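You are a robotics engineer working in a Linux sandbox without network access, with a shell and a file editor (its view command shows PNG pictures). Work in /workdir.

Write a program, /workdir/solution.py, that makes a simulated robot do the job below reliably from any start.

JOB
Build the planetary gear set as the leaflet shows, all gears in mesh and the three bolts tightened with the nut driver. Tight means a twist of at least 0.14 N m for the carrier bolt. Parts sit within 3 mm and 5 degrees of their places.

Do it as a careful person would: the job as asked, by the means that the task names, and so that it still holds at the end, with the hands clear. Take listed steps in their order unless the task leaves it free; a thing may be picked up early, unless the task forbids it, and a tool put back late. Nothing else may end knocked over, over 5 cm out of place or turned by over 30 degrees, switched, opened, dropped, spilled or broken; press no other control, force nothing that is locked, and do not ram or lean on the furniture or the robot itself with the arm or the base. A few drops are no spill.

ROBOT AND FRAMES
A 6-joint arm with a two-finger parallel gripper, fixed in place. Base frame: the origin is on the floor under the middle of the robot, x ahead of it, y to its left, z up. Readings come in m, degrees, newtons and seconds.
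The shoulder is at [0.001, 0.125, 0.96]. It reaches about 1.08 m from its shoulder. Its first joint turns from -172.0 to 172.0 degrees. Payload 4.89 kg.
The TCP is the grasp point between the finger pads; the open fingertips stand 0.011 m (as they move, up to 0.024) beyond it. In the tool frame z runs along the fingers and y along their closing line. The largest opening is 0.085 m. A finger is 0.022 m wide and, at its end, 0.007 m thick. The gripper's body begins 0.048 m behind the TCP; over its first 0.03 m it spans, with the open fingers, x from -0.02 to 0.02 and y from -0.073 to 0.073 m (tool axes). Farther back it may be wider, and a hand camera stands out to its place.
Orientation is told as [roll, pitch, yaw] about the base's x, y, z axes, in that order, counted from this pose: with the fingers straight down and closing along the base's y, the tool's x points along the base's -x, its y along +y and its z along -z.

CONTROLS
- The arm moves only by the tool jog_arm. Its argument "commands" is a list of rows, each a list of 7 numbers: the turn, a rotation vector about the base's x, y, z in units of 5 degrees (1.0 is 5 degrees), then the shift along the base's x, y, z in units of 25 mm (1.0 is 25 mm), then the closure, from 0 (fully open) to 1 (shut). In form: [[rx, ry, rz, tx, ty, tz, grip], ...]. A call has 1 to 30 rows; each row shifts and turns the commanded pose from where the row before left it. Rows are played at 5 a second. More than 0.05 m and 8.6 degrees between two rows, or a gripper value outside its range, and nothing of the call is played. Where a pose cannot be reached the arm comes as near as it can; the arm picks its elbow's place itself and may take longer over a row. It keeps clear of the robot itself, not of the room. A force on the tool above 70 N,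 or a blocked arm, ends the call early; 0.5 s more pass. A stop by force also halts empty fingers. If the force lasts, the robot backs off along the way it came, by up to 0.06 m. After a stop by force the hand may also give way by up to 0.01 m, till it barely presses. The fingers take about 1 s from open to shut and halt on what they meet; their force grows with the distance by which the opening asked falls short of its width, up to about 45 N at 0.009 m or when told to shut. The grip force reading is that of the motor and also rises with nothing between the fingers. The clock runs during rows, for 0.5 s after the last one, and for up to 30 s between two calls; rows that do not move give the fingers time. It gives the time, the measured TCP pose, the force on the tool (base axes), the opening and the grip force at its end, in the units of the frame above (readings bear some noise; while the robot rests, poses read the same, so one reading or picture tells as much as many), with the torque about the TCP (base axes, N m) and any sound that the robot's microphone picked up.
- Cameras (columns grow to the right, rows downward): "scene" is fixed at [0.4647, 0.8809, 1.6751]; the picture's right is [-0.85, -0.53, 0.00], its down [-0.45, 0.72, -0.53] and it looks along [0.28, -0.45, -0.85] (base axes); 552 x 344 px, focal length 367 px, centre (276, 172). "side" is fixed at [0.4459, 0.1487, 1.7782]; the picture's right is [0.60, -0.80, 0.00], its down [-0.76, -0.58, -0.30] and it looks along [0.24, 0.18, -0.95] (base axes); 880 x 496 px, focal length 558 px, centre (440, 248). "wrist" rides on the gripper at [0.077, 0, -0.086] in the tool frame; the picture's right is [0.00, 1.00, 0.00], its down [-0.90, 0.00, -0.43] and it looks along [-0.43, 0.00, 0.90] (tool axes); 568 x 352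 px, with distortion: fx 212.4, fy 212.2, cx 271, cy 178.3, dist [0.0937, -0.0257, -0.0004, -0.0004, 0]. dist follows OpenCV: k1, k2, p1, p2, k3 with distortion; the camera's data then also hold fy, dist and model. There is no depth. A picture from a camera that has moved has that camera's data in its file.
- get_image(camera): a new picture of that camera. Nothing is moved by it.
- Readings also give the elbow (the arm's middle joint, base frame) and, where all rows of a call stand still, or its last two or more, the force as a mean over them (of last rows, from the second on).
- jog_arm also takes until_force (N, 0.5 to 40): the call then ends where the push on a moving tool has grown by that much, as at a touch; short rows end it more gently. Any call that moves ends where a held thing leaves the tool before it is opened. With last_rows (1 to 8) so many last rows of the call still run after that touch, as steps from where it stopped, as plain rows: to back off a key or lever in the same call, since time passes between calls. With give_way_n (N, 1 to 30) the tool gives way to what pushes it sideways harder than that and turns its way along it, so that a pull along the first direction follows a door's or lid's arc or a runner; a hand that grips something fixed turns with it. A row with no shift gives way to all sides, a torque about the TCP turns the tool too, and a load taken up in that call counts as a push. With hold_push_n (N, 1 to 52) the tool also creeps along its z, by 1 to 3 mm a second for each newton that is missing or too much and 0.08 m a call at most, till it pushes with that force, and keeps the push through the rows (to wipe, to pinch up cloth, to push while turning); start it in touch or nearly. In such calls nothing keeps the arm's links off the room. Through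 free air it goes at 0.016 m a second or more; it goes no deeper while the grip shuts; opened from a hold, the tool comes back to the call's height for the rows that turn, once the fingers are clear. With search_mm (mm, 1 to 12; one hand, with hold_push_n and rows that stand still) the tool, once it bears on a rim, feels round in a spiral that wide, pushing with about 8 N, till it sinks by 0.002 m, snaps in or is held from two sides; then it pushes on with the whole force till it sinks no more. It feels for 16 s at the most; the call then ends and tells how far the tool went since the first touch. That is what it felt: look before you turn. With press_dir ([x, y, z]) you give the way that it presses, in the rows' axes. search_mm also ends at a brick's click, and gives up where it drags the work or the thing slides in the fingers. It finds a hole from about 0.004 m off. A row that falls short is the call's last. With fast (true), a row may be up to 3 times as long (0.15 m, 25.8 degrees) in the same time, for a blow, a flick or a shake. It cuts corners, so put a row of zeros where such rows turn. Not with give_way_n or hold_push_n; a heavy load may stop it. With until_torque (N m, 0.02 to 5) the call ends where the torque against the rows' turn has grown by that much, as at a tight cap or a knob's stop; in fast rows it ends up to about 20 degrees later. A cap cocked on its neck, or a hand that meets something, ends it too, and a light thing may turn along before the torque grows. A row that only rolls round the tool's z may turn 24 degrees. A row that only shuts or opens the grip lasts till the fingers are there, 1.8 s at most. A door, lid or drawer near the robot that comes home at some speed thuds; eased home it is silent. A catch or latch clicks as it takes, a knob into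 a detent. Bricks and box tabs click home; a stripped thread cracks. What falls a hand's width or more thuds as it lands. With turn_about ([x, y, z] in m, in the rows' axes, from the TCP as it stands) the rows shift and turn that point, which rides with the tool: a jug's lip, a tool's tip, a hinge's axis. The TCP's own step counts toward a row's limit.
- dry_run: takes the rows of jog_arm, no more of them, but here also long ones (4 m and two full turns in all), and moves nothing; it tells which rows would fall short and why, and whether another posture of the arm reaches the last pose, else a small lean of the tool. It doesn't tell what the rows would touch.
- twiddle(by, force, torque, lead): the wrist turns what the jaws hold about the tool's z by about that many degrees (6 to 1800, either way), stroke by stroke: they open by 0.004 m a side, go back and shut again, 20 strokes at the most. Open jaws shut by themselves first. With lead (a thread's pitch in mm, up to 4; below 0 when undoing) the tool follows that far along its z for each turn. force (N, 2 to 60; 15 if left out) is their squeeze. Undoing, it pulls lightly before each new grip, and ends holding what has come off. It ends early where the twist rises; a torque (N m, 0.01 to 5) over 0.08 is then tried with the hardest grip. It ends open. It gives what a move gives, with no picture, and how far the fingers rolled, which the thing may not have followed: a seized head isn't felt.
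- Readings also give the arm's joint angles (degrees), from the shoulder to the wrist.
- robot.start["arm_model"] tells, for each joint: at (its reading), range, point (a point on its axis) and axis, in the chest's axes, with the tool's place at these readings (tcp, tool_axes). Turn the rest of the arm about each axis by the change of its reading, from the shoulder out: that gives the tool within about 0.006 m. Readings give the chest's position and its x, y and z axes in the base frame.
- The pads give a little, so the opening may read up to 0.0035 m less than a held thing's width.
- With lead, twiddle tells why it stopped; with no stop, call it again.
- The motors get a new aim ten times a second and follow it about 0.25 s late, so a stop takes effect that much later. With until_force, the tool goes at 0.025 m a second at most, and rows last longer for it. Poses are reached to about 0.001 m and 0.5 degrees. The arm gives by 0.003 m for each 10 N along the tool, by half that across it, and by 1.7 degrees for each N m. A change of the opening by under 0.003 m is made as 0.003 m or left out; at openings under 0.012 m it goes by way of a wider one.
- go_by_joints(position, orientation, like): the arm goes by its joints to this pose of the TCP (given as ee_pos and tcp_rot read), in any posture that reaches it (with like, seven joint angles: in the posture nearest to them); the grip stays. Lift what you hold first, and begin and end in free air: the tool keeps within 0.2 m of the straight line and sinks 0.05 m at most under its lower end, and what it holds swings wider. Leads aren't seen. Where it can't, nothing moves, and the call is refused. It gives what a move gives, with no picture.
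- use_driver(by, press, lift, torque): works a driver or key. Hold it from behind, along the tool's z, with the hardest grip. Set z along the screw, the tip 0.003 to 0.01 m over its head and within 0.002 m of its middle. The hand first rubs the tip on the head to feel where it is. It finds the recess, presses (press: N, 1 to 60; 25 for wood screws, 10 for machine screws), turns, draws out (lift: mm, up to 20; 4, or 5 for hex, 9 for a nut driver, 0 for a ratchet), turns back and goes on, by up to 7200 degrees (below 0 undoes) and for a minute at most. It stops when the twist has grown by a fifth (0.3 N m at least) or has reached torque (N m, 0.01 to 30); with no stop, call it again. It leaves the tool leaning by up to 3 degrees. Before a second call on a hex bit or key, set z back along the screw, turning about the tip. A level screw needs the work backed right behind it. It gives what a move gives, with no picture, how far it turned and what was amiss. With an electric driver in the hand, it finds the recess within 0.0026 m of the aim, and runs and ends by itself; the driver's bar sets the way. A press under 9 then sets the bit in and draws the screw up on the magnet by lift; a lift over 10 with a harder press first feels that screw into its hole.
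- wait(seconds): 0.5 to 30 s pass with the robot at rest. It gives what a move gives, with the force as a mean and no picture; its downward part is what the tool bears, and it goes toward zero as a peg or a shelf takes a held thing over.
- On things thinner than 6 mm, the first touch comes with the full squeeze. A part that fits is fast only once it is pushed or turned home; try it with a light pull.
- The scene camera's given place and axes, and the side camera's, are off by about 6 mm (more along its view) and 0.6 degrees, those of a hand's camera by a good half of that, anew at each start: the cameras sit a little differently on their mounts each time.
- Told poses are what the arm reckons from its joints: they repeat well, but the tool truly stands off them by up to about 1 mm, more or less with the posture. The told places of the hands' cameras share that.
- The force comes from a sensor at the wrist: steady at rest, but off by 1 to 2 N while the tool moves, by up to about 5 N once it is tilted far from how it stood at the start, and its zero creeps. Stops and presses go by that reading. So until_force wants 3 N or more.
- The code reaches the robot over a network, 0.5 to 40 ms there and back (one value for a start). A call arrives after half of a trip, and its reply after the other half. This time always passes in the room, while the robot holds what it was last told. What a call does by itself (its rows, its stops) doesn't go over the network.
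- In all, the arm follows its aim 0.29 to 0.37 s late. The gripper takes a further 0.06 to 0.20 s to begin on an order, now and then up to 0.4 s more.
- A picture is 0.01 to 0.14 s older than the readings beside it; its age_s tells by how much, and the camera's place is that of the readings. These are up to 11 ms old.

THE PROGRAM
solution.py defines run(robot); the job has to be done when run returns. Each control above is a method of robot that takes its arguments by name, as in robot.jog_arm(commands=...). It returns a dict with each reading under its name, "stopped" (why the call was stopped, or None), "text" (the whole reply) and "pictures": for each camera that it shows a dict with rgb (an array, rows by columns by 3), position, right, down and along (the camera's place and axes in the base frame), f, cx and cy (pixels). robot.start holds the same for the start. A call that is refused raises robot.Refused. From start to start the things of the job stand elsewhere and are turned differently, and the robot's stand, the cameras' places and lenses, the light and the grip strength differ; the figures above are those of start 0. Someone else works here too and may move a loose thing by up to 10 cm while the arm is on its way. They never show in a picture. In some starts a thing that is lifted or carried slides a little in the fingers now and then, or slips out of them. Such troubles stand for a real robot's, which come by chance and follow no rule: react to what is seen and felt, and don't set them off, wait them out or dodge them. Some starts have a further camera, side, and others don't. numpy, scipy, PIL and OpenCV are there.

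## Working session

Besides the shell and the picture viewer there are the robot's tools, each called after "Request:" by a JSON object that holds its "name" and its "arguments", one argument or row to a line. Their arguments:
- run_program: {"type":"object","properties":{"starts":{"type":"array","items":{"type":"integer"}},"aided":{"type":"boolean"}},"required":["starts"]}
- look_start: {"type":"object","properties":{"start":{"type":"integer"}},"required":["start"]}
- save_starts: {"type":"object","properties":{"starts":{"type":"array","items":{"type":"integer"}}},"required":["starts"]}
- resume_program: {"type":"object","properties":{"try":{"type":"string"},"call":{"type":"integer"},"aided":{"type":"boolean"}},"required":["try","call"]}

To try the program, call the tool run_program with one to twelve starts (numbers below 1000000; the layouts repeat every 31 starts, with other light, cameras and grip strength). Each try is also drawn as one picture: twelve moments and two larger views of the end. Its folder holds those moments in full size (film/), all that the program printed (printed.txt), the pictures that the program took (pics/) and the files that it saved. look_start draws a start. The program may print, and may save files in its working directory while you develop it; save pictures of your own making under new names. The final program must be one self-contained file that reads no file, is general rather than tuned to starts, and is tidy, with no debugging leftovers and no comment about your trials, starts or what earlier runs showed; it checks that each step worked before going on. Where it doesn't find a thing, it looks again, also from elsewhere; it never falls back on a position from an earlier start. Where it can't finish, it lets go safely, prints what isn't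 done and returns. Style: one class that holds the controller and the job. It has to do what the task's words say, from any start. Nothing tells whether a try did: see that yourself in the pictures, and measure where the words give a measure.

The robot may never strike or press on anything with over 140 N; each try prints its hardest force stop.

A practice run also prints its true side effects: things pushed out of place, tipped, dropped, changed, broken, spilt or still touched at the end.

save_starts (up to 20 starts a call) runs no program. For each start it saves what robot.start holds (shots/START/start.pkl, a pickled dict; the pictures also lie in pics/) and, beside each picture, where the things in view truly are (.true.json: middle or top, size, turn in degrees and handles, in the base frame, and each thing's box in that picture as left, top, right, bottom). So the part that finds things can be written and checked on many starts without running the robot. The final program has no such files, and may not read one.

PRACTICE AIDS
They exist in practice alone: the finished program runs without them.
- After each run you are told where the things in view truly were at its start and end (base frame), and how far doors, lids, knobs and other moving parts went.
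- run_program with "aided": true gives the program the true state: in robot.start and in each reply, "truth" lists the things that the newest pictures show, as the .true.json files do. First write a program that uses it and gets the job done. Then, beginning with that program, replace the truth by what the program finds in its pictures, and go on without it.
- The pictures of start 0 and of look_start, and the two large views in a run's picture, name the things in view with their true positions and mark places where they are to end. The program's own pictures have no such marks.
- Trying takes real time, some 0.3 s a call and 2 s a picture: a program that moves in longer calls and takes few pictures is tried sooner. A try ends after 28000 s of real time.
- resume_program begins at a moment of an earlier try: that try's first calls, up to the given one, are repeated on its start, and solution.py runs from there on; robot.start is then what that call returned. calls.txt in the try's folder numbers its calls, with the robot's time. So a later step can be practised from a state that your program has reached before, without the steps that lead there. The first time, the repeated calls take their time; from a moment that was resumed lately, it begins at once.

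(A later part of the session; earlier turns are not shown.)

```bash
cd /workdir && cat src/d_survey.py
```

```text
# ---------------------------------------------------------------- the bench from above

def chart_of(low, high, cell):
    """A grid of square cells over a part of the level plane."""
    xs, ys = (np.arange(low[k], high[k], cell, dtype=np.float32) for k in (0, 1))
    points = np.stack([*np.meshgrid(xs, ys), np.zeros((len(ys), len(xs)), np.float32)], axis=-1)
    return Record(low=np.array(low[:2], float), cell=cell, points=points, size=points.shape[:2])


def cells_of(chart, points):
    """The column and row of the cells in which these points lie."""
    cells = ((np.asarray(points)[..., :2] - chart.low) / chart.cell).round().astype(np.int32)
    return np.clip(cells, 0, np.array(chart.size[::-1], np.int32) - 1)


def look_up(chart, values, points):
    cells = cells_of(chart, points)
    return values[cells[..., 1], cells[..., 0]]


def area_of(chart, points):
    """The cells within the convex outline of some points."""
    cells = ((points[:, :2] - chart.low) / chart.cell).round().astype(np.int32)
    return cv2.fillConvexPoly(np.zeros(chart.size, np.uint8), cv2.convexHull(cells), 1) > 0


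def footprint(chart, thing):
    return area_of(chart, np.vstack(bodies(thing.shape, thing.pose)))


def depth_within(chart, area):
    """The distance of each cell of an area from its border."""
    return chart.cell * cv2.distanceTransform(area.astype(np.uint8), cv2.DIST_L2, 5)


def largest_patch(area):
    labels, count = ndimage.label(area)
    if count == 0:
        return area
    return labels == 1 + np.bincount(labels.ravel())[1:].argmax()


def colours_at(views, chart, height):
    """For each view, the colour ratios and the light of a level plane, and the cells that it sees well."""
    points = chart.points + np.float32(height * UP)
    for view in views:
        pixels = project(view, points).astype(np.float32)
        layers = cv2.remap(np.dstack([view.red, view.blue, view.light, view.clear]), pixels, None, cv2.INTER_LINEAR)
        seen = (layers[..., 3] > 0.99) & (level_gap(points, view.eye) < 1.4 * (view.eye[2] - height))
        yield layers[..., 0], layers[..., 1], layers[..., 2], seen


def bare_bench(views, chart, height):
    """The cells in which any view sees the bench top itself."""
    bare = np.zeros(chart.size, bool)
    for red, blue, _, seen in colours_at(views, chart, height):
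        bare |= seen & (np.hypot(red, blue) < 0.11)
    return largest_patch(depth_within(chart, bare) > 1.5 * chart.cell)


def colour_maps(views, chart, height):
    """Maps, from 0 to 1, of how much each cell shows the colours that the things have at their heights."""
    tests = dict(steel=lambda red, blue, light: np.minimum(np.hypot(red, blue) / 0.25, (0.55 - red) / 0.15),
                 wood=lambda red, blue, light: (red - 0.35) / 0.15,
                 brass=lambda red, blue, light: (-blue - 0.355 * red) / 0.25,
                 bronze=lambda red, blue, light: (red - 0.62) / 0.15,
                 dark=lambda red, blue, light: -light / 0.8,
                 blue=lambda red, blue, light: (blue - red - 0.4) / 0.3)
    layers = {}
    for lift, names in ((8, ("steel", "wood")), (12, ("brass", "bronze", "dark")), (20, ("brass", "dark", "blue")), (85, ("blue",))):
        sums, count = np.zeros((len(names), *chart.size), np.float32), np.full(chart.size, 0.01, np.float32)
        for red, blue, light, seen in colours_at(views, chart, height + lift):
            bench = seen & (np.hypot(red, blue) < 0.11)
            light = light - (np.median(light[bench]) if bench.any() else 0)
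            sums += [seen * np.clip(tests[name](red, blue, light), 0, 1) for name in names]
            count += seen
        layers.update({(name, lift): layer for name, layer in zip(names, sums / count)})
    return dict(steel=layers["steel", 8], wood=layers["wood", 8], bronze=layers["bronze", 12], dark=layers["dark", 12],
                brass=np.maximum(layers["brass", 12], 0.6 * layers["steel", 8]),
                brass_on_wood=np.maximum(layers["brass", 20], layers["dark", 20]),
                blue=np.maximum(layers["blue", 20], layers["blue", 85]))


def likely_spots(chart, colour, band, count):
    """The places where a colour fills a band of radii and not what lies round that band."""
    ticks = np.arange(-int((band[1] + 10) / chart.cell), int((band[1] + 10) / chart.cell) + 1) * chart.cell
    radii = np.hypot(*np.meshgrid(ticks, ticks))
    inside = (radii >= band[0]) & (radii <= band[1])
    around = (radii >= band[0] - 20) & (radii <= band[1] + 10) & (np.abs(radii - np.clip(radii, *band)) > 4)
    response = cv2.filter2D(colour, -1, (inside / inside.sum() - around / around.sum()).astype(np.float32))
    spots = []
    while len(spots) < count and response.max() > 0.06:
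        spots.append(chart.points[np.unravel_index(response.argmax(), chart.size)].astype(float))
        response[level_gap(chart.points, spots[-1]) < band[1] + 8] = 0
    return spots


def best_views(views, point, count=4):
    """Those of the views that show a point from nearest by."""
    showing = [view for view in views if sample(view.clear, project(view, point + circle(12, count=6))).min() > 0.99]
    return sorted(showing, key=lambda view: np.linalg.norm(view.eye - point))[:count]


def recognise(views, kind, shape, guesses, radius):
    """The thing of a kind that fits the views best near some guessed poses."""
    views = suited(views, kind)
    pose = search(views, shape, guesses, radius, max(1.25, radius / 12))
    lean = 8 if 45 < lean_of(pose) < 135 else 0
    pose = refine(views, shape, pose, (3, 3, 1.5, lean, lean, 8 if kind.period or lean else 0))
    return thing_of(kind, shape, pose, score_of(views, shape, pose), checked=False)


def recognise_small(views, kind, spot, radius, guesses=()):
    """The needle bearing or bolt that fits the views best near a spot.

    The head of a lying bolt can pass for a bolt that stands on its tip, so that is the last resort.
    """
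    found = recognise(views, kind, kind.shape, [*resting_poses(kind, spot), *guesses], radius)
    if kind is BOLT and found.score < 0.36:
        on_tip = recognise(views, kind, kind.shape, [frame(spot)], radius)
        return on_tip if on_tip.score > found.score + 0.2 else found
    return found


def recognise_fallen(views, kind, spot, radius):
    """The thing of a kind that fits the views best as lying on others near a spot of the bench."""
    shape = SUN_FROM_SIDE if kind is SUN else [piece for piece in kind.shape if not piece.middle.any()]
    pose = search(views, shape, fallen_poses(kind, spot), radius, radius / 10)
    for _ in range(2):
        pose = refine(views, shape, pose, (3, 3, 4, 8, 8, 8), to_world(pose, kind.grip[1] * UP))
    possible = kind.leans or lean_of(pose) < 50
    return thing_of(kind, shape, pose, score_of(views, shape, pose) if possible else 0, checked=False, fallen=True)


def poses_near(thing):
    """Guesses of a thing's pose, turned a little either way; a lying driver may also point the other way."""
    turns = (0, 3, -3) if thing.kind.period else (0,)
    if thing.shape is DRIVER.shape:
        turns = (*range(-8, 9, 2), *range(172, 189, 2))
    return [nudged(thing.pose, np.array([0, 0, 0, 0, 0, turn]), middle_of(thing)) for turn in turns]


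def settled(views, thing, floor):
    """A thing that is fitted anew as resting on a floor, unless it lies on its side and is seen to be propped up."""
    views, lying = suited(views, thing.kind), 45 < lean_of(thing.pose) < 135
    pose, errors = thing.pose, np.array(thing.kind.leans) - lean_of(thing.pose)
    if lying and (thing.kind is not BOLT or errors.min() > 0) and np.abs(errors).min() < 10:
        turn = min(errors, key=abs) * unit(np.cross(UP, pose.axes[:, 2]))
        pose = nudged(pose, np.concatenate([ORIGIN, turn]), middle_of(thing))
    points = np.vstack(bodies(thing.kind.shape, pose))
    foot = points[points[:, 2].argmin()] if lean_of(pose) > 45 else pose.origin
    ray = foot - views[-1].eye
    shift = ray * (floor - foot[2]) / ray[2]
    lean = 3 * (lying and thing.kind is BOLT)
    slack = (2, 2, 0, lean, lean, 2 * bool(thing.kind.period or lying))
    pose = refine(views, thing.shape, frame(pose.origin + shift, pose.axes), slack, foot + shift)
    score = score_of(views, thing.shape, pose)
    propped = lying and foot[2] > floor + 5 and score < thing.score - 0.12
    return thing if propped else changed(thing, pose=pose, score=score)


def floor_at(spot, bench, things):
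    """The height of the level surface on which a small thing at this spot rests."""
    for thing in things:
        local = relative(thing.pose, frame(spot)).origin
        if thing.kind is BLOCK and level_gap(RACK_HOLES, local).min() < 7:
            return bench + RACK_TOP - SHANK_LENGTH
        if thing.kind is BLOCK and abs(local[0]) < 105 and abs(local[1]) < 55:
            return bench + (PEG_TOP if level_gap(PEGS, local).min() < 11 else BLOCK_TOP)
        if thing.kind is CARRIER and level_gap(local, ORIGIN) < CARRIER.radius:
            return bench + CARRIER_FLOOR
    return bench


def find_block(views, chart, wood, bench):
    patch = largest_patch(wood > 0.5)
    if patch.sum() * chart.cell ** 2 < 8000:
        return []
    middle, size, angle = cv2.minAreaRect(chart.points[patch][:, :2].astype(np.float32))
    spot = np.array([*middle, bench])
    guesses = [frame(spot, turned(angle + 90 * (size[0] < size[1]) + turn)) for turn in (0, 180)]
    return [recognise(best_views(views, spot), BLOCK, BLOCK.shape, guesses, 8)]


def spots_for(kind, chart, maps, things, ground, count):
    """The places at which it is worth looking for a kind, given the larger things and the ground on which it may lie."""
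    standing = [thing.pose.origin * [1, 1, 0] for thing in things if thing.kind is DRIVER and lean_of(thing.pose) < 45]
    if kind is STAND and standing:
        return standing
    if kind.colour != "brass":
        return likely_spots(chart, maps[kind.colour], kind.band, count + 4)
    enclosed = depth_within(chart, depth_within(chart, ~ground) < 25) > 29
    spots = []
    for block in (footprint(chart, thing) for thing in things if thing.kind is BLOCK):
        spots += [spot for name in ("brass", "brass_on_wood") for spot in likely_spots(chart, maps[name] * block, kind.band, 3)]
        enclosed &= depth_within(chart, ~block) > 3
    return spots + likely_spots(chart, maps["brass"] * enclosed, kind.band, count + 5)


def candidates_at(views, kind, spot, fitted):
    """What a thing of a kind would be like at a spot, if any view shows the spot."""
    views = best_views(views, spot + kind.height / 2 * UP)
    shape, guesses = kind.shape, resting_poses(kind, spot)
    if not views:
        return []
    if kind is DRIVER:
        lying = changed(recognise(views, kind, DRIVER_HANDLE, guesses[1:], 11), shape=shape)
        return [recognise(views, kind, DRIVER_HANDLE, guesses[:1], 11), recognise(views, kind, shape, poses_near(lying), 5)]
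    if kind is SUN:
        return [recognise(views, kind, shape, guesses[:1], 11), recognise(views, kind, SUN_FROM_SIDE, guesses[1:], 14)]
    if kind.colour == "brass":
        return [recognise_small(views, kind, spot, 11)]
    if kind is CARRIER and fitted:
        shape = assembly_shape(fitted)
        guesses = [frame(spot, turned(fitted[-1].carrier_spin + turn)) for turn in range(-60, 60, 6)]
    return [recognise(views, kind, shape, guesses, 8)]


def racked_bolt(block, hole):
    """A bolt that hangs by its head in a hole of the block's rack."""
    pose = compose(block.pose, frame(hole + (RACK_TOP - SHANK_LENGTH) * UP))
    return thing_of(BOLT, BOLT_HEAD, pose)


def found_again(views, things):
    """Those of the things that some view shows, each fitted anew near its place."""
    showing = [(thing, best_views(views, middle_of(thing))) for thing in things if not thing.fallen]
    return [recognise(views, thing.kind, thing.shape, [thing.pose], 4) for thing, views in showing if views]


def find_things(views, chart, bench, bare, known, fitted, held):
    """The things on the bench, other than the fitted and held parts; known ones are also sought where they were."""
    def missing(kind):
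        return kind.count - sum(part.kind is kind for part in (*things, *fitted, *held))

    def merit(thing):
        """Unlike clutter and the leaflet's drawings, a real part has ground all round it."""
        return thing.score + 0.3 * look_up(chart, ground, middle_of(thing) + circle(thing.kind.radius + 20)).mean()

    maps = colour_maps(views, chart, bench)
    things = find_block(views, chart, maps["wood"], bench)
    racked = [racked_bolt(block, hole) for block in things for hole in RACK_HOLES]
    things += [bolt for bolt in found_again(views, racked) if bolt.score > 0.35]
    for group in ((CARRIER, RING, PLATE), (DRIVER,), (STAND,), (SUN, PLANET, THRUST), (WASHER,), (NEEDLE, BOLT)):
        count, candidates = sum(map(missing, group)), []
        ground = np.any([bare, *(footprint(chart, thing) for thing in things)], axis=0)
        if group[0] is WASHER:
            tall = [points for thing in things if thing.kind in (SUN, DRIVER) for points in bodies(thing.shape, thing.pose)]
            views = [hidden(view, tall) for view in views]
        for kind in filter(missing, group):
            for spot in spots_for(kind, chart, maps, things, ground, count):
                candidates += candidates_at(views, kind, spot + floor_at(spot, bench, things) * UP, fitted)
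            candidates += found_again(views, [thing for thing in known if thing.kind is kind])
        for thing in sorted(candidates, key=merit, reverse=True):
            spare = 2 * (thing.kind.colour == "brass")
            if missing(thing.kind) + spare > 0 and credible(thing, chart, bare) and not any(overlap(thing, other) for other in things):
                things.append(thing)
                gaps = level_gap(chart.points, middle_of(thing))
                for colour in maps.values():
                    colour[(gaps < thing.kind.radius + 5) & (gaps > thing.kind.band[0] - 8)] = 0
    return things


def find_fallen(views, chart, free, kind, place):
    """What looks most like a part that has slipped out over a place of the bench and lies on other things.

    Only the likeliest of the free spots that show the part's colour are tried.
    """
    colour = colour_maps(views, chart, place[2])[kind.colour] * free
    spots = place + corners(range(-140, 141, 28), range(-140, 141, 28), (0,))
    shares = look_up(chart, colour, spots[:, None] + circle(sum(kind.band) / 2)).mean(axis=1)
    spots = spots[shares > 0.2][np.argsort((level_gap(spots, place) - 150 * shares)[shares > 0.2])]
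    best = thing_of(kind, kind.shape, frame(place), 0)
    for spot in spots[:4 if kind is DRIVER else 12 if kind is SUN else 28]:
        showing = best_views(views, spot + 30 * UP, 3)
        if showing and best.score < 0.6:
            best = max(best, recognise_fallen(showing, kind, spot, 20), key=lambda thing: thing.score)
    return best


def credible(thing, chart, bare):
    """Whether a candidate fits well enough; large blue things can pass for a driver, but have no bench round them."""
    if thing.kind is DRIVER and look_up(chart, bare, middle_of(thing) + circle(48)).mean() < 0.7:
        return thing.score > 0.44
    return thing.score > (0.15 if thing.kind in (CARRIER, STAND) else 0.22)


def overlap(thing, other):
    """Whether two things would take up the same room."""
    gap = level_gap(middle_of(thing), middle_of(other))
    if other.kind is BLOCK:
        return thing.kind.radius > 20 and gap < BLOCK.radius
    if thing.kind is STAND and other.kind is DRIVER or other.kind is RING and gap + thing.kind.radius < RING.band[0]:
        return False
    return gap < 0.85 * (thing.kind.radius + other.kind.radius) + 12 * (thing.score < 0.3)
```

```bash
cd /workdir && sed -n 1,420p src/g_builder.py
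```

```text
# ---------------------------------------------------------------- the controller and the job

ROOM = chart_of((-1200, -1200), (1260, 1200), 10)
FINAL_TWIST = 0.24
DRIVER_REACH = 91.0
DRIVER_PUSH, GIVE_PER_NEWTON = 12.0, 0.45
ROUND_SHIFTS = np.vstack([ORIGIN, circle(1.0, count=4), circle(1.8, count=6), circle(3.0, count=10)])
LONG_SHIFTS = sorted([*corners(range(-6, 7, 2), (0,), (0,)), *corners(range(-3, 4, 2), (-1.4, 1.4), (0,))], key=np.linalg.norm)


class GearSetBuilder:
    """Drives the robot through the leaflet's steps.  A step that goes wrong raises RuntimeError and is tried anew."""

    def __init__(self, robot):
        self.robot = robot
        self.read(robot.start)
        self.aim = self.hand.copy()
        self.closure = 0.0
        self.mount = np.zeros(6)
        self.bench = NOMINAL_BENCH_HEIGHT
        self.chart = ROOM
        self.bench_seen = np.zeros(ROOM.size, bool)
        self.surroundings = np.full(self.chart.size, self.bench, np.float32)
        self.inland = None
        self.things = []
        self.fitted = []
        self.held = None
        self.empty_spots = []
        self.slip = None
        self.free_bench = None
        self.seat_in_doubt = False
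        self.surveys = 0

    # ------------------------------------------------------------ moving

    def read(self, reply):
        self.reply = reply
        self.hand = unwound(np.concatenate([1000 * np.asarray(reply["ee_pos"]), reply["tcp_rot"][::-1]]))
        self.opening = 1000 * reply["opening"]

    def play(self, path, **options):
        """Plays a row for each hand pose of a path; tells whether the hand got to its end."""
        rows = []
        for hand in path:
            turn = Rotation.from_matrix(turned(*hand[3:]) @ turned(*self.aim[3:]).T).as_rotvec(degrees=True)
            rows.append([*map(float, turn / 5), *map(float, (hand[:3] - self.aim[:3]) / 25), self.closure])
            self.aim = hand.copy()
        for first in range(0, len(rows), 30):
            self.read(self.robot.jog_arm(commands=rows[first:first + 30], **options))
            if self.held and self.opening < self.held.width - 3.6:
                self.slip = Record(kind=self.held.kind, place=np.array([*self.hand[:2], self.bench]))
                self.aim, self.held = self.hand.copy(), None
                raise RuntimeError(f"the {self.slip.kind.name} slipped out of the fingers")
            if self.reply["stopped"] or "out of reach" in self.reply["text"]:
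                self.aim = self.hand.copy()
                return False
        return True

    def line(self, start, goal, step=30.0):
        count = int(max(np.linalg.norm(goal[:3] - start[:3]) / step, np.linalg.norm(goal[3:] - start[3:]) / 7.5)) + 1
        return list(np.linspace(start, goal, count + 1)[1:])

    def follow(self, path):
        """Follows a path through free air, and takes out the drift between the aim and the hand."""
        if not self.play([*path, path[-1]]):
            raise RuntimeError("the arm was stopped on its way")
        drift = np.concatenate([self.hand[:3] - self.aim[:3], wrap(self.hand[3:] - self.aim[3:])])
        self.aim += 0.6 * drift * (np.abs(drift) > 0.4)

    def move(self, goal, step=30.0):
        self.follow(self.line(self.aim, goal, step))

    def rise(self, height):
        self.move(shifted(self.aim, height * UP), 15)

    def lower(self, height, force=5.0, step=3.0):
        """Lowers the hand to a height or to a touch, and tells how far above that height it ends."""
        goal = np.array([*self.aim[:2], height, *self.aim[3:]])
        if not self.play(self.line(self.aim, goal, step), until_force=force):
            self.aim = np.array([*goal[:2], self.hand[2], *goal[3:]])
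        return self.hand[2] - height

    def load(self):
        """The points of what the hand holds, in the tool frame."""
        return bodies(self.held.kind.shape, self.held.grip) if self.held else []

    def relief(self, without=None):
        return relief_of(self.chart, self.surroundings, [thing for thing in self.things if thing is not without])

    def travel(self, goal):
        """Takes the hand over everything on the bench to a pose in free air."""
        relief, load, start = self.relief(), self.load(), self.aim
        opening, margin = min(self.opening, FULL_OPENING), 18 if load else 8
        lowest = np.vstack([*gripper(round(opening)).fingers, *load])

        def height_needed(hand):
            over_parts = self.bench + SUN.height - to_world(hand_frame(hand), lowest)[:, 2].min()
            away = min(level_gap(hand, start), level_gap(hand, goal)) > 70
            return hand[2] + margin + max(lift_needed(relief, hand, opening, 3, load), over_parts if away else -np.inf)

        path = path_between(start, unwound(goal), height_needed)
        if path is None:
            raise RuntimeError("there is no way for the arm to a pose")
        end = np.array([*goal[:3], *path[-1][3:]])
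        self.follow(self.line(start, path[0], 20) + list(path) + self.line(path[-1], end, 20))

    def open_to(self, opening):
        self.closure = float(np.clip(1 - opening / FULL_OPENING, 0, 1))
        self.play([self.aim])

    def let_go(self, play=6.0):
        width, self.held = self.held.width, None
        self.open_to(width + play)

    # ------------------------------------------------------------ looking

    def look(self):
        """A view of the wrist camera, in which the gripper hides what lies behind it."""
        picture = self.robot.get_image(camera="wrist")["pictures"]["wrist"]
        tool, parts = hand_frame(self.hand), gripper(round(self.opening))
        view = hidden(make_view(picture, self.mount), [to_world(tool, points) for points in parts.fingers + parts.linkage])
        return changed(view, tool=tool)

    def past_load(self, view):
        """A view in which the held part hides what lies behind it."""
        return hidden(view, [to_world(view.tool, points) for points in self.load()])

    def look_from(self, hand):
        """A view from a pose, or from as much higher as keeps the hand clear."""
        lift = lift_needed(self.relief(), hand, self.opening, 2, self.load())
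        self.travel(within_reach(shifted(hand, max(lift + 5, 0) * UP)))
        return self.look()

    def beside(self, hand):
        """A second pose from which to see what lies under a hand pose."""
        relief = self.relief()
        ahead, left = heading(hand[3]), heading(hand[3] + 90)
        poses = [shifted(hand, shift + 10 * UP) for shift in (60 * ahead, 50 * left, -50 * left, -45 * ahead)]
        poses = [pose for pose in poses if reachable(pose) and reachable(shifted(pose, 40 * UP))] or [shifted(hand, 25 * UP)]
        return min(poses, key=lambda pose: max(lift_needed(relief, pose, self.opening, 2, self.load()), 15))

    def viewpoints(self):
        """Hand poses, high over the bench as far as it has been seen, that show all of it."""
        bench = ROOM.points[self.bench_seen]
        if len(bench) == 0:
            raise RuntimeError("the bench is not in sight")
        from_walls = depth_within(ROOM, area_of(ROOM, np.vstack([bench, SHOULDER])))
        from_bench = depth_within(ROOM, ~area_of(ROOM, bench))
        poses = []
        for radius, step, pitch in ((500, 20, 10), (650, -16, 10), (790, 13, 0)):
            for yaw in np.arange(-150, 150, abs(step))[::np.sign(step)] + (self.surveys * 0.4 * step) % abs(step):
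                point = SHOULDER * [1, 1, 0] + radius * heading(yaw) + (self.bench + 230) * UP
                if look_up(ROOM, from_walls, point) > 70 and look_up(ROOM, from_bench, point) < 40:
                    poses.append(np.array([*point, yaw, pitch, 0.0]))
        return poses

    def survey(self):
        """Looks over the whole bench and notes where everything is."""
        if not self.held:
            self.open_to(FULL_OPENING)
        scene, views, visited = make_view(self.robot.start["pictures"]["scene"], np.zeros(6)), [], []
        for _ in range(4):
            self.bench_seen |= bare_bench([scene] + views, ROOM, self.bench)
            for pose in self.viewpoints():
                if not any(np.allclose(pose, other) for other in visited):
                    self.travel(pose)
                    views.append(self.past_load(self.look()))
                    visited.append(pose)
        self.surveys += 1
        self.take_stock(views)
        return views

    def take_stock(self, views):
        """Finds the things in the views, and takes all else that isn't bench for an obstacle."""
        bench = ROOM.points[self.bench_seen]
        chart = chart_of(bench.min(axis=0) - 80, bench.max(axis=0) + 80, 2.0)
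        bare = bare_bench(views, chart, self.bench)
        self.things = find_things(views, chart, self.bench, bare, self.things, self.fitted, [self.held] if self.held else [])
        if self.slip and self.slip.kind.colour != "brass":
            self.seek_fallen(views)
        top = area_of(chart, chart.points[bare])
        floor = area_of(chart, np.vstack([chart.points[bare], SHOULDER])) & ~top
        for thing in self.things:
            bare |= depth_within(chart, ~footprint(chart, thing)) < (70 if thing.kind is DRIVER else 14)
        depth = depth_within(chart, ~bare & ~floor)
        bulky = depth_within(chart, depth < 14) < 16
        self.surroundings = (self.bench + bulky * np.interp(depth, [0, 20, 150], [8, 88, 270])).astype(np.float32)
        self.chart, self.inland = chart, depth_within(chart, top)

    def seek_fallen(self, views):
        """Looks on top of the other things for the part that slipped out, unless all of its kind are accounted for."""
        kind = self.slip.kind
        sure = [thing.pose for thing in self.things if thing.kind is kind and thing.score > (0.4 if kind is DRIVER else 0.55)]
        sure += [compose(self.the(CARRIER).pose, part.seat) for part in self.fitted if part.kind is kind]
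        if self.held or len(sure) >= kind.count:
            return
        views = [hidden(view, [points for pose in sure for points in bodies(kind.shape, pose)]) for view in views]
        found = find_fallen(views, *self.free_bench, kind, self.slip.place)
        rivals = [thing for thing in self.things if thing.kind is kind and overlap(thing, found)]
        if found.score > max([0.42] + [rival.score + 0.1 for rival in rivals]):
            self.things = [thing for thing in self.things if all(thing is not rival for rival in rivals)] + [found]

    def the(self, kind):
        for thing in self.things:
            if thing.kind is kind:
                return thing
        raise RuntimeError(f"the {kind.name} is not in sight")

    def calibrate(self, far_views):
        """Finds the camera's true mount and the bench's height by looking at the carrier from all sides."""
        carrier = self.the(CARRIER)
        outward = bearing(carrier.pose.origin - SHOULDER)
        views = [self.look_from(np.array([*(carrier.pose.origin + height * UP + pitch * heading(outward + turn)),
                                          outward + turn, pitch, 0.0]))
                 for turn, pitch, height in ((0, 0, 130), (-120, 20, 90), (-60, 0, 70), (0, -15, 90), (60, 0, 70), (120, 20, 90))]
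        views += best_views(far_views, carrier.pose.origin, 2)

        def sightings(spin):
            guesses = [nudged(carrier.pose, np.array([0, 0, lift, 0, 0, spin + turn]))
                       for lift in (-8, -4, 0, 4, 8) for turn in (-4, 0, 4)]
            return [recognise([view], CARRIER, CARRIER.shape, guesses, 16) for view in views]

        found = max(sightings(0), sightings(60), key=lambda found: sum(thing.score for thing in found))
        views, poses = [view for view, thing in zip(views, found) if thing.score > 0.45], [
            refine([view], CARRIER.shape, thing.pose, (5, 5, 5, 2, 2, 2)) for view, thing in zip(views, found) if thing.score > 0.45]
        if len(views) < 6:
            raise RuntimeError("the carrier is not where it was seen")
        marks = np.vstack([PINS + PIN_TOP * UP, POSTS + POST_TOP * UP, circle(CARRIER.radius, CARRIER_FLOOR, 4)])
        mount, pose = fit_mount(views, poses, marks)
        if score_of([mounted(view, mount) for view in views], CARRIER.shape, pose) < 0.5:
            raise RuntimeError("the views of the carrier don't agree")
        self.mount, self.bench = mount, pose.origin[2]
        self.take_stock([mounted(view, mount) for view in far_views])
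        self.free_bench = self.chart, (self.surroundings < self.bench + 1) & (self.inland > 0)

    def floor_under(self, thing):
        others = [other for other in self.things if other is not thing]
        return floor_at(middle_of(thing), self.bench, others) if thing.kind.radius < 30 else self.bench

    def measure(self, thing, views):
        """Finds a thing anew in close views; a small one may turn out to be of the other small kind."""
        spot = middle_of(thing)
        spot[2] = self.floor_under(thing)
        small = thing.kind.colour == "brass"
        if small and thing.shape is not BOLT_HEAD:
            rivals = [recognise_small(views, kind, spot, 16, [thing.pose] * (kind is thing.kind and lean_of(thing.pose) > 45))
                      for kind in (NEEDLE, BOLT)]
        else:
            rivals = [] if thing.fallen else [recognise(views, thing.kind, thing.shape, poses_near(thing), 8)]
        slipped = self.slip and self.slip.kind is thing.kind and not small and lean_of(thing.pose) < 45
        if thing.fallen or slipped and rivals[0].score < 0.6:
            contact = to_world(thing.pose, thing.kind.grip[1] * UP)
            rivals.append(recognise_fallen(views, thing.kind, np.array([*contact[:2], self.bench]), 10))
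        found = max(rivals, key=lambda rival: rival.score - 0.12 * rival.fallen)
        faint = small or thing.kind is RING or lean_of(thing.pose) > 45
        if found.score < (0.3 if faint and not found.fallen else 0.4):
            self.empty_spots.append(spot)
            raise RuntimeError(f"the {thing.kind.name} is not where it was seen")
        if not found.fallen:
            found = settled(views, found, spot[2])
        if found.kind.teeth and lean_of(found.pose) < 45:
            found.pose = compose(found.pose, frame(ORIGIN, turned(tooth_phase(views, found.pose, found.kind.teeth)[0])))
        vars(thing).update(vars(found), checked=True)

    # ------------------------------------------------------------ taking and setting down

    def plan_grasp(self, thing):
        floor = min(self.floor_under(thing), self.bench + CARRIER_FLOOR)
        return best_grasp(thing, floor + 0.01, self.relief(without=thing))

    def approach(self, thing):
        """Brings the open hand over a thing and measures it from there; gives the way to take it, if there is one."""
        grasp, seen = self.plan_grasp(thing), []
        for last in (False, False, True) if grasp else ():
            self.open_to(max(grasp.opening, 50))
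            hover = shifted(grasp.hand, 45 * UP)
            turns = (35, -35) if grasp.purpose == RAISE else (70, -70) if self.has_misled(thing) else ()
            sides = [orbited(hover, grasp.point, turn) for turn in turns]
            sides = [pose for pose in sides if reachable(shifted(pose, 40 * UP), 8)] or [self.beside(hover)]
            views = [self.look_from(pose) for pose in (*sides, hover)]
            seen += views
            self.measure(thing, seen if last else views)
            grasp = self.plan_grasp(thing)
            if not grasp or np.abs(grasp.hand[3:] - hover[3:]).max() < 32 and level_gap(grasp.hand, hover) < 40:
                break
            if last:
                self.travel(shifted(grasp.hand, 45 * UP))
        return grasp

    def has_misled(self, thing):
        """Whether a thing was missed or looked for in vain at the place of this one."""
        return any(level_gap(spot, middle_of(thing)) < 10 for spot in self.empty_spots)

    def pick(self, thing, grasp):
        self.open_to(grasp.opening)
        self.move(np.array([*grasp.hand[:2], self.aim[2], *grasp.hand[3:]]))
        if self.lower(grasp.hand[2]) > 2:
            self.rise(40)
            raise RuntimeError(f"the fingers met something beside the {thing.kind.name}")
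        self.open_to(0)
        if abs(self.opening + 1 - grasp.width) > (5 if grasp.purpose == MOVE else 3.5):
            self.empty_spots.append(middle_of(thing))
            self.open_to(grasp.opening)
            self.rise(40)
            raise RuntimeError(f"the fingers missed the {thing.kind.name}")
        self.things = [other for other in self.things if other is not thing]
        tool = hand_frame(self.hand)
        grip = relative(tool, grasp.pose)
        grip.origin[1] -= relative(tool, frame(grasp.point)).origin[1]
        pitch = grasp.hand[4]
        if grasp.purpose != MOVE or thing.fallen and lean_of(thing.pose) < 50:
            pitch = upright_pitch(grip)
        elif lean_of(thing.pose) > 135:
            pitch -= 60 * np.sign(pitch - 1)
        self.held = Record(kind=thing.kind, grip=grip, width=self.opening, purpose=grasp.purpose, release_pitch=pitch, seen=False)
        self.rise(15)

    def free_spots(self, room):
        """Places of the bench that have some room round them and lie well within reach, the nearest first."""
        relief = self.relief()
        space = np.minimum(depth_within(self.chart, relief.layers[0] < self.bench + 1), self.inland - 30)[::10, ::10]
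        points = self.chart.points[::10, ::10] + self.bench * UP
        reach = level_gap(points, SHOULDER)
        usable = (space > room) & (reach > 480) & (reach < 830)
        costs = level_gap(points, self.aim) - 5 * np.minimum(space, room + 45)
        return points[usable][np.argsort(costs[usable])]

    def landing(self, hand):
        """A hand pose, moved up or down until the held part or a finger rests on the bench."""
        points = to_world(hand_frame(hand), np.vstack([*gripper(round(self.held.width)).fingers, *self.load()]))
        return shifted(hand, (self.bench - points[:, 2].min()) * UP)

    def set_down(self):
        """Sets the held part on a free place from which it can be taken well."""
        kind, grip, pitch, relief = self.held.kind, self.held.grip, self.held.release_pitch, self.relief()
        for spot in self.free_spots(kind.radius + 15)[:120:3]:
            outward = bearing(spot - SHOULDER)
            for yaw in sorted(outward + np.arange(0, 360, 30), key=lambda yaw: abs(wrap(yaw - self.aim[3]))):
                hand = np.array([0, 0, 0, yaw, pitch, 0.0])
                hand = self.landing(unwound(shifted(hand, spot - to_world(compose(hand_frame(hand), grip), kind.middle * UP))))
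                thing = thing_of(kind, kind.shape, compose(hand_frame(hand), grip))
                if margin_at(relief, shifted(hand, UP), self.held.width + 12) < 8:
                    continue
                if 55 < lean_of(thing.pose) < 115:
                    ways = [way for way in side_grasps(thing, self.bench + 0.01) if way.purpose == RAISE]
                    if margin_at(relief, ways[0].hand, 30) < 14:
                        continue
                self.travel(shifted(hand, 12 * UP))
                self.lower(hand[2] - 2, 4)
                self.let_go(12)
                if lean_of(thing.pose) < 45:
                    thing.pose.axes = turned(spin_of(thing.pose))
                self.things.append(thing)
                self.rise(35)
                return thing
        raise RuntimeError(f"there is no free place for the {kind.name}")

    def stand_in_rack(self):
        """Stands the held bolt in a free hole of the block's rack."""
        block, depth = self.the(BLOCK), 8
        taken = [middle_of(thing) for thing in self.things if thing is not block]
        hole = max(RACK_HOLES, key=lambda hole: min(level_gap(taken, to_world(block.pose, hole)).min(), 40))
        self.check_grip([self.look()])
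        goal = self.way_to_seat(block, frame(hole + (RACK_TOP - depth) * UP), np.arange(0, 360, 10))
        self.views_over(shifted(hand_holding(self.held.grip, compose(block.pose, goal)), 30 * UP), block)
        self.insert(compose(block.pose, goal), depth)
        self.let_go(8)
        self.things.append(racked_bolt(block, hole))
        self.things[-1].pose.axes = block.pose.axes @ goal.axes
        self.rise(35)
        return self.things[-1]

    def stand_driver(self):
        """Puts the held driver into its stand, turned as it was if it came from there, and leaning if the stand is far off."""
        stand, spins = self.the(STAND), [0] if self.held.purpose == FIT else np.arange(0, 360, 10)
        self.check_grip([self.look()])
        for lean in (0, 2, 4, 6):
            seat = leaning(frame(stand.pose.origin), lean)
            hands = [hand_holding(self.held.grip, compose(seat, frame(ORIGIN, turned(spin)))) for spin in spins]
            if min(arm_at(shifted(hand, 60 * UP)).span for hand in hands) < FULL_SPAN - 6:
                break
        goal = self.way_to_seat(stand, relative(stand.pose, seat), spins)
        self.views_over(shifted(hand_holding(self.held.grip, compose(stand.pose, goal)), 55 * UP), stand)
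        self.insert(compose(stand.pose, goal), 22)
        self.let_go(12)
        self.things.append(thing_of(DRIVER, DRIVER_HANDLE, frame(stand.pose.origin)))
        self.rise(60)
        self.measure(self.things[-1], [self.look()])
        return self.things[-1]

    def put_down(self):
        """Frees the hand of what it holds, and gives that thing."""
        if self.held.kind is DRIVER and self.held.purpose != MOVE:
            return self.stand_driver()
        if self.held.kind is BOLT and self.held.purpose != MOVE:
            return self.stand_in_rack()
        return self.set_down()

    def take(self, kind):
        """Takes a loose part of a kind, first moving it or standing it up if it can't be used as it is."""
        waiting = self.candidates(kind)
        for _ in range(12):
            if not waiting:
                break
            thing = waiting.pop(0)
            grasp = self.approach(thing)
            if grasp and thing.kind is kind:
                self.pick(thing, grasp)
                if grasp.purpose == FIT:
                    return
                waiting.insert(0, self.put_down())
        raise RuntimeError(f"there is no {kind.name} in sight that the fingers can take")

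    def candidates(self, kind):
        """The loose things that may be of a kind, the likeliest first."""
        def doubt(thing):
            return self.has_misled(thing), thing.score < 0.35, thing.kind is not kind, level_gap(thing.pose.origin, SHOULDER)

        alike = [thing for thing in self.things
```

```bash
cd /workdir && sed -n '421,$p' src/g_builder.py; cat runs/035_start243/printed.txt | head -20; grep STOCK runs/035_start243/log.txt | cut -c1-1200
```

```text
                 if thing.kind is kind or thing.kind.colour == kind.colour == "brass" and not thing.checked]
        return sorted(alike, key=doubt)

    # ------------------------------------------------------------ fitting

    def way_to_seat(self, base, seat, spins):
        """A seat in a thing, turned by that one of the spins which leaves the hand the most room."""
        relief, opening, options = self.relief(without=base), self.held.width + 6, []
        for spin in spins:
            goal = compose(seat, frame(ORIGIN, turned(spin)))
            hand = hand_holding(self.held.grip, compose(base.pose, goal))
            margin = margin_at(relief, hand, opening)
            if margin:
                cost = crowding(base, hand, opening) + 1 / margin + 0.001 * abs(wrap(hand[3] - bearing(hand[:3] - SHOULDER)))
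                options.append((cost, spin, goal))
        if not options:
            raise RuntimeError(f"the hand has no room to seat the {self.held.kind.name}")
        return min(options)[-1]

    def check_grip(self, views):
        """Measures the held part's pose in the fingers."""
        kind, grip = self.held.kind, self.held.grip
        local = suited([changed(view, eye=relative(view.tool, frame(view.eye)).origin, axes=view.axes @ view.tool.axes)
                        for view in views], kind)
        if kind is RING:
            pivot = (fingertip(self.held.width) - 5) * UP
            guesses = [nudged(grip, np.array([0, 0, 0, sag, 0, turn]), pivot)
                       for sag in np.arange(-4, 4.1, 0.5) for turn in np.arange(-3, 3.1, 0.75)]
            grip = refine(local, kind.shape, search(local, kind.shape, guesses, 0), (0.3, 0.3, 0.2, 1, 0.5, 1), pivot)
        elif kind is BOLT and self.held.purpose == RAISE:
            pivot = to_world(grip, (kind.grip[1] - 1) * UP)
            guesses = [nudged(grip, np.array([*(slide * grip.axes[:, 2]), skew, tilt, 0]), pivot)
                       for tilt in range(-42, 43, 3) for slide in (-1, 0, 1) for skew in (0, 6, -6)]
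            found = refine(local, kind.shape, search(local, kind.shape, guesses, 0), (0.5, 0.6, 0.5, 6, 5, 2), pivot)
            if not self.held.seen or score_of(local, kind.shape, found) > score_of(local, kind.shape, grip) + 0.15:
                grip = found
        elif kind is DRIVER and self.held.purpose == FIT:
            local, pivot = [changed(view, clear=np.ones_like(view.clear)) for view in local[-1:]], 10 * UP
            straight = Rotation.align_vectors([-UP], [grip.axes[:, 2]])[0].as_matrix() @ grip.axes
            guesses = [nudged(frame((DRIVER_REACH + slide) * UP, straight), np.array([0, 0, 0, 0, tilt, 0]), pivot)
                       for slide in range(-14, 17) for tilt in np.arange(-12, 12.1, 1.5)]
            grip = refine(local, DRIVER_ENDS, search(local, DRIVER_ENDS, guesses, 0), (0, 0, 3, 0, 3, 0), pivot)
        elif kind not in (BOLT, DRIVER):
            guesses = [nudged(grip, np.array([0, 0, slide, 0, 0, turn]))
                       for slide in np.arange(-2, 15, 0.5) for turn in (range(-6, 7, 2) if kind is PLATE else (0,))]
            slid = search(local[-1:], kind.shape, guesses, 1)
            if slid.origin[2] - grip.origin[2] > 2.9:
                grip, local = slid, local[-1:]
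            grip = refine(local, kind.shape, search(local, kind.shape, [grip], 3, 0.5), (2, 2, 0, 0, 0, 2 * (kind is PLATE)))
        self.held.grip, self.held.seen = grip, True

    def views_over(self, hand, thing):
        """Two views from over a hand pose, in which a thing and the held part are measured."""
        views = [self.look_from(self.beside(hand)), self.look_from(hand)]
        self.check_grip(views)
        views = [self.past_load(view) for view in views]
        self.measure(thing, views)
        return views

    def planet_phase(self, views):
        """The mean angle by which the fitted planets' teeth stand off the carrier's axes."""
        carrier = self.the(CARRIER)
        phases = [tooth_phase(views, compose(carrier.pose, frame(pin + GEAR_SEAT * UP)), PLANET.teeth) for pin in PINS]
        teeth = PLANET.teeth.count
        return bearing(sum(clarity * heading(teeth * phase) for phase, clarity in phases)) / teeth

    def bring(self, pose):
        """Moves the held part to a pose, as exactly as the arm's steps allow."""
        goal = hand_holding(self.held.grip, pose)
        goal[3] = self.aim[3] + wrap(goal[3] - self.aim[3])
        for _ in range(3):
            self.move(goal)
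            if level_gap(pose.origin, compose(hand_frame(self.hand), self.held.grip).origin) < 0.65:
                break

    def insert(self, seat, depth):
        """Lowers the held part into a seat that it meets at a depth above it, feeling round if it lands on a rim.

        A part that was raised from its side turns in the fingers at a light push, so it is lowered more gently.
        """
        kind, raised = self.held.kind, self.held.purpose == RAISE
        enough = 2 if kind in (PLATE, BOLT) else max(depth - 8, depth / 2)
        overshoot = 0 if kind.drop else 1.5
        tries = [(shift, 0) for shift in (LONG_SHIFTS if raised else ROUND_SHIFTS)]
        if kind in (SUN, RING):
            tries[5:5] = [(ORIGIN, share * 360 / kind.teeth.count) for share in (0.2, -0.2, 0.4, -0.4)]
        for count, (shift, turn) in enumerate(tries):
            height = hand_holding(self.held.grip, seat)[2]
            self.bring(frame(seat.origin + (depth + 3) * UP + turned(self.aim[3]) @ shift, turned(turn) @ seat.axes))
            left = self.lower(height - overshoot, *((4, 1.2) if raised else (8, 3))) - overshoot
            if 2 < left < depth - (1 if raised else 5):
                left = self.lower(height - overshoot, 8 if raised else 15) - overshoot
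            if left < enough:
                return
            self.move(np.array([*self.aim[:2], height + depth + 3, *self.aim[3:]]))
            if not raised and (kind is DRIVER or count % 4 == 1):
                self.check_grip([self.look()])
        raise RuntimeError(f"the {kind.name} doesn't go into its seat")

    def bring_to_seat(self, kind, seat, depth):
        """Takes a part and lets it go in a seat, which is given in the carrier's frame."""
        self.take(kind)
        if kind is RING:
            self.check_grip([self.look()])
        carrier = self.the(CARRIER)
        period = kind.period or (360 / kind.teeth.count if kind.teeth else 5)
        goal = self.way_to_seat(carrier, frame(seat.origin + kind.drop * UP, seat.axes), np.arange(0, 360, period))
        hover = hand_holding(self.held.grip, compose(carrier.pose, goal))
        self.seat_in_doubt = True
        views = self.views_over(shifted(hover, max(depth + 12, 35) * UP), carrier)
        if kind in (SUN, RING):
            ratio = PLANET.teeth.count / kind.teeth.count * (1 if kind is RING else -1)
            goal = self.way_to_seat(carrier, goal, ratio * self.planet_phase(views) + period * np.arange(-1, 2))
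        self.insert(compose(carrier.pose, goal), depth - kind.drop)
        if kind is BOLT:
            self.start_thread()
        else:
            self.let_go(4 if kind is RING else 6)
        self.rise(45)

    def start_thread(self):
        """Gives the held bolt its first turn with the fingers, which end open."""
        self.held = None
        self.read(self.robot.twiddle(by=360, lead=THREAD_PITCH))
        self.aim, self.closure = self.hand.copy(), 1 - self.opening / FULL_OPENING

    def sits(self, kind, seat, view):
        """Whether a view shows a part of a kind in a seat."""
        carrier = self.the(CARRIER)
        shape = assembly_shape(self.fitted) + placed(kind.shape, seat, 0)
        carrier.pose = refine([view], shape, carrier.pose, (2, 2, 0, 0, 0, 2))
        shape = [changed(piece, weight=0) for piece in carrier.shape] + placed(kind.shape, seat)
        pose = refine(suited([view], kind), shape, carrier.pose, (2, 2, 0, 0, 0, 0))
        teeth_show = not kind.teeth or tooth_phase([view], compose(pose, seat), kind.teeth)[1] > 0.07
        outline_shows = score_of(suited([view], kind), shape, pose) > (0.28 if kind is BOLT else 0.39)
        return teeth_show and outline_shows and level_gap(pose.origin, carrier.pose.origin) < 2.2

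    def seen_in_seat(self, kind, seat):
        """Whether a part is seen in its seat from where the hand is, or else from another side."""
        others = [unwound(shifted(self.aim + turn * YAW, 10 * UP)) for turn in (90, -90)]
        views = itertools.chain([self.look()], map(self.look_from, filter(reachable, others)))
        return any(self.sits(kind, seat, view) for view in views)

    def fit(self, kind, seat, depth):
        """Fits a part into a seat, unless an earlier try has left one there."""
        if self.seat_in_doubt:
            over = to_world(self.the(CARRIER).pose, seat.origin + (kind.height + 50) * UP)
            self.travel(np.array([*over, bearing(over - SHOULDER), 0.0, 0.0]))
        if not (self.seat_in_doubt and self.seen_in_seat(kind, seat)):
            self.bring_to_seat(kind, seat, depth)
            if not self.seen_in_seat(kind, seat):
                raise RuntimeError(f"the {kind.name} doesn't sit in its seat")
        self.seat_in_doubt, carrier = False, self.the(CARRIER)
        self.fitted.append(Record(kind=kind, seat=seat, carrier_spin=spin_of(carrier.pose)))
        carrier.shape = assembly_shape(self.fitted)

    # ------------------------------------------------------------ tightening

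    def aim_driver(self, post):
        """Brings the nut driver over the bolt in a post, and gives the place of its socket when that bolt is tight.

        From that height the carrier's spin shows poorly, so a small change in it is mostly disregarded.
        """
        carrier, seat = self.the(CARRIER), frame(post + SOCKET_SEAT * UP)
        goal, spin = compose(carrier.pose, self.way_to_seat(carrier, seat, np.arange(0, 360, 30))), spin_of(carrier.pose)
        self.views_over(shifted(hand_holding(self.held.grip, goal), 45 * UP), carrier)
        change = wrap(spin_of(carrier.pose) - spin)
        carrier.pose.axes = turned(spin + (change / 4 if abs(change) < 3 else change))
        return to_world(carrier.pose, seat.origin)

    def tighten(self, post):
        """Runs a started bolt down with the nut driver, stroke by stroke, and draws it tight."""
        if not self.held:
            self.take(DRIVER)
        seat = self.aim_driver(post)
        shifts = itertools.cycle(np.vstack([circle(1.3, count=6), ORIGIN, circle(2.6, count=8), ORIGIN]))
        shift, lowest, misses = ORIGIN, np.inf, 0
        for _ in range(26):
            socket = self.held.grip.origin
            if abs(socket[2] - DRIVER_REACH) > 9 or misses > 2 and abs(socket[0]) > 2.5 or misses > 9:
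                raise RuntimeError("the nut driver has shifted in the fingers")
            home = seat + shift + socket[2] * UP
            rest = self.wind_back(home)
            resisted = self.stroke()
            if resisted and self.draw_tight(rest):
                self.rise(25)
                bolt = next(part for part in self.fitted if part.kind is BOLT and level_gap(part.seat.origin, post) < 1)
                bolt.seat = frame(post + TIGHT_TIP * UP)
                self.the(CARRIER).shape = assembly_shape(self.fitted)
                return
            level = self.hand[2] - home[2]
            if level < SOCKET_DEPTH - 3 or level < lowest - 0.3 and not resisted:
                misses = 0
            else:
                shift, misses = next(shifts) if misses else shift, misses + 1
            if level > SOCKET_DEPTH - 3:
                lowest = min(lowest, level)
            self.check_grip([self.look()])
        raise RuntimeError("a bolt doesn't come tight")

    def wind_back(self, home):
        """Lifts the driver off the bolt and winds the wrist back; gives the twist that the sensor reads in free air.

        home is the place of the hand when the socket sits on the tight bolt.
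        """
        height = min(self.hand[2] + SOCKET_DEPTH + 3, home[2] + SOCKET_DEPTH + THREAD_LENGTH + 3)
        self.move(np.array([*home[:2], height, self.aim[3], 0, 0]))
        wound = arm_at(self.aim).swing + 162
        self.follow([self.aim + turn * YAW for turn in np.linspace(0, wound - self.aim[3], 17)[1:]])
        return self.reply["moment"][2]

    def stroke(self):
        """Presses the driver on the bolt and turns it as far as the wrist goes; tells whether it met resistance."""
        if self.play([self.aim - turn * YAW for turn in range(10, 301, 10)], hold_push_n=DRIVER_PUSH, until_torque=0.1):
            self.aim[2] = self.hand[2] - GIVE_PER_NEWTON * DRIVER_PUSH
            return False
        return True

    def draw_tight(self, rest):
        """Turns on in small steps; tells whether the bolt bears the final twist."""
        self.lower(self.hand[2] - SOCKET_DEPTH, 6)
        for _ in range(int(min(170 - arm_at(self.aim).twist, 36) / 3)):
            self.play([self.aim - 3 * YAW] * 3)
            if self.reply["moment"][2] - rest > FINAL_TWIST:
                self.move(self.aim + 3 * YAW)
                return True
        return False

    def put_driver_back(self):
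        if not self.held and lean_of(self.the(DRIVER).pose) > 45:
            self.take(DRIVER)
        if self.held:
            self.stand_driver()

    # ------------------------------------------------------------ the job

    def steps(self):
        """The leaflet's steps, each with what it achieves."""
        def fitting(kind, places, height, depth, spin=0.0):
            for place in places:
                seat = frame(place + height * UP, turned(spin))
                yield f"fit a {kind.name}", functools.partial(self.fit, kind, seat, depth)

        yield "find the parts", lambda: self.calibrate(self.survey())
        yield from fitting(WASHER, [ORIGIN], CARRIER_FLOOR, 15)
        yield from fitting(WASHER, PINS, CARRIER_FLOOR, 25)
        yield from fitting(NEEDLE, PINS, GEAR_SEAT, 23)
        yield from fitting(PLANET, PINS, GEAR_SEAT, 23)
        yield from fitting(SUN, [ORIGIN], GEAR_SEAT, 18)
        yield from fitting(RING, [ORIGIN], CARRIER_FLOOR, 20, 3.75)
        yield from fitting(PLATE, [ORIGIN], POST_TOP, 37)
        yield from fitting(BOLT, POSTS, TIGHT_TIP + THREAD_LENGTH, 10)
        for post in POSTS:
            yield "tighten a bolt", functools.partial(self.tighten, post)
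        yield "put the nut driver back", self.put_driver_back
        yield from fitting(THRUST, [ORIGIN], POST_TOP + PLATE.height, 17)

    def back_off(self):
        """Takes the hand up to where it is clear of all parts, and draws it in if the arm is at full stretch."""
        self.aim = self.hand.copy()
        way = self.line(self.aim, shifted(self.aim, max(self.bench + 170 - self.aim[2], 0) * UP), 15)
        self.play([within_reach(hand) for hand in way])

    def recover(self):
        """Draws the hand back, puts down what it still holds and looks over the bench anew."""
        self.back_off()
        if self.held and self.held.purpose == RAISE:
            self.held.purpose, self.held.release_pitch = MOVE, min(upright_pitch(self.held.grip) + 90, 60)
        if self.held:
            with contextlib.suppress(RuntimeError):
                self.put_down()
            self.back_off()
        self.survey()
        if self.held:
            self.put_down()

    def attempt(self, step):
        """Does a step, trying anew after a trouble; gives the last trouble if it can't be done."""
        trouble = None
        for _ in range(10):
            try:
                if trouble:
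                    self.recover()
                step()
                return None
            except (RuntimeError, ValueError, self.robot.Refused) as error:
                trouble = error
        return trouble

    def withdraw(self):
        """Lets go safely of whatever is held and takes the hand clear."""
        if self.held and self.attempt(lambda: self.held and self.put_down()) and self.held:
            self.lower(self.landing(self.aim)[2] - 2, 4)
            self.let_go(12)
        self.back_off()

    def build(self):
        steps = list(self.steps())
        while steps:
            trouble = self.attempt(steps[0][1])
            if trouble:
                print(f"Stopped because {trouble}. Not done: {'; '.join(name for name, _ in steps)}.")
                break
            steps.pop(0)
        else:
            print("The gear set is built and its bolts are tight.")
        self.withdraw()


def run(robot):
    GearSetBuilder(robot).build()
solution.py:501: RuntimeWarning: overflow encountered in multiply
  return chart.cell * cv2.distanceTransform(area.astype(np.uint8), cv2.DIST_L2, 5)
 in attempt
    if not r: s.done+=1; s.checkpoint()
                         ~~~~~~~~~~~~^^
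  File "solution.py", line 1902, in checkpoint
    pickle.dump(st,open('ck%d.pkl'%s.robot.n,'wb'))
    ~~~~~~~~~~~^^^^^^^^^^^^^^^^^^^^^^^^^^^^^^^^^^^^
AttributeError: Can't get local object 'main.<locals>.p'

STOCK #27 13 views; wooden block 0.81 [641 578 757] L0; carrier plate 0.82 [781 569 753] L0; ring gear 0.68 [812 127 759] L0; carrier 0.68 [582 373 760] L0; nut driver 0.69 [824 -16 827] L0; driver's stand 0.37 [825 -17 754] L0; planet gear 0.88 [821 384 752] L0; thrust bearing 0.88 [684 -20 748] L0; planet gear 0.86 [815 264 752] L0; planet gear 0.78 [575 -75 751] L0; sun gear 0.66 [740 271 758] L0; bronze washer 0.85 [669 554 762] L0; bronze washer 0.85 [669 506 762] L0; bronze washer 0.82 [669 602 762] L0; bronze washer 0.77 [669 650 762] L0; needle bearing 0.70 [742 356 751] L0; needle bearing 0.66 [552 763 752] L0; needle bearing 0.66 [688 725 750] L0; bolt 0.45 [715 429 750] L89; bolt 0.45 [542 518 751] L90; bolt 0.41 [888 434 748] L73; bolt 0.40 [690 741 747] L72; bolt 0.25 [692 631 752] L83; needle bearing 0.23 [676 692 757] L96; needle bearing 0.36 [ 511 -381  749] L89
STOCK #39 13 views; wooden block 0.80 [641 579 755] L0; carrier plate 0.82 [781 570 750] L0; ring gear 0.70 [813 128 756] L0; carrier 0.69 [582 374 758] L0; nut driver 0.72 [825 -15 825] L0; driver's stand 0.38 [825 -15 752] L0; planet gear 0.88 [821 385 749] L0; thrust bearing 0.88 [684 -19 745] L0; planet gear 0.86 [816 266 750] L0; planet gear 0.78 [576 -74 748] L0; sun gear 0.66 [739 272 756] L0; bronze washer 0.86 [669 508 760] L0; bronze washer 0.86 [669 556 760] L0; bronze washer 0.83 [669 604 760] L0; bronze washer 0.79 [669 652 760] L0; needle bearing 0.73 [742 357 750] L0; needle bearing 0.67 [688 725 750] L0; needle bearing 0.67 [552 764 750] L0; bolt 0.50 [887 436 748] L85; bolt 0.51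 [689 739 748] L67; bolt 0.47 [541 520 747] L75; bolt 0.46 [715 430 747] L83; needle bearing 0.24 [705 625 754] L99; bolt 0.23 [589 542 755] L73; needle bearing 0.36 [ 511 -378  749] L89
```

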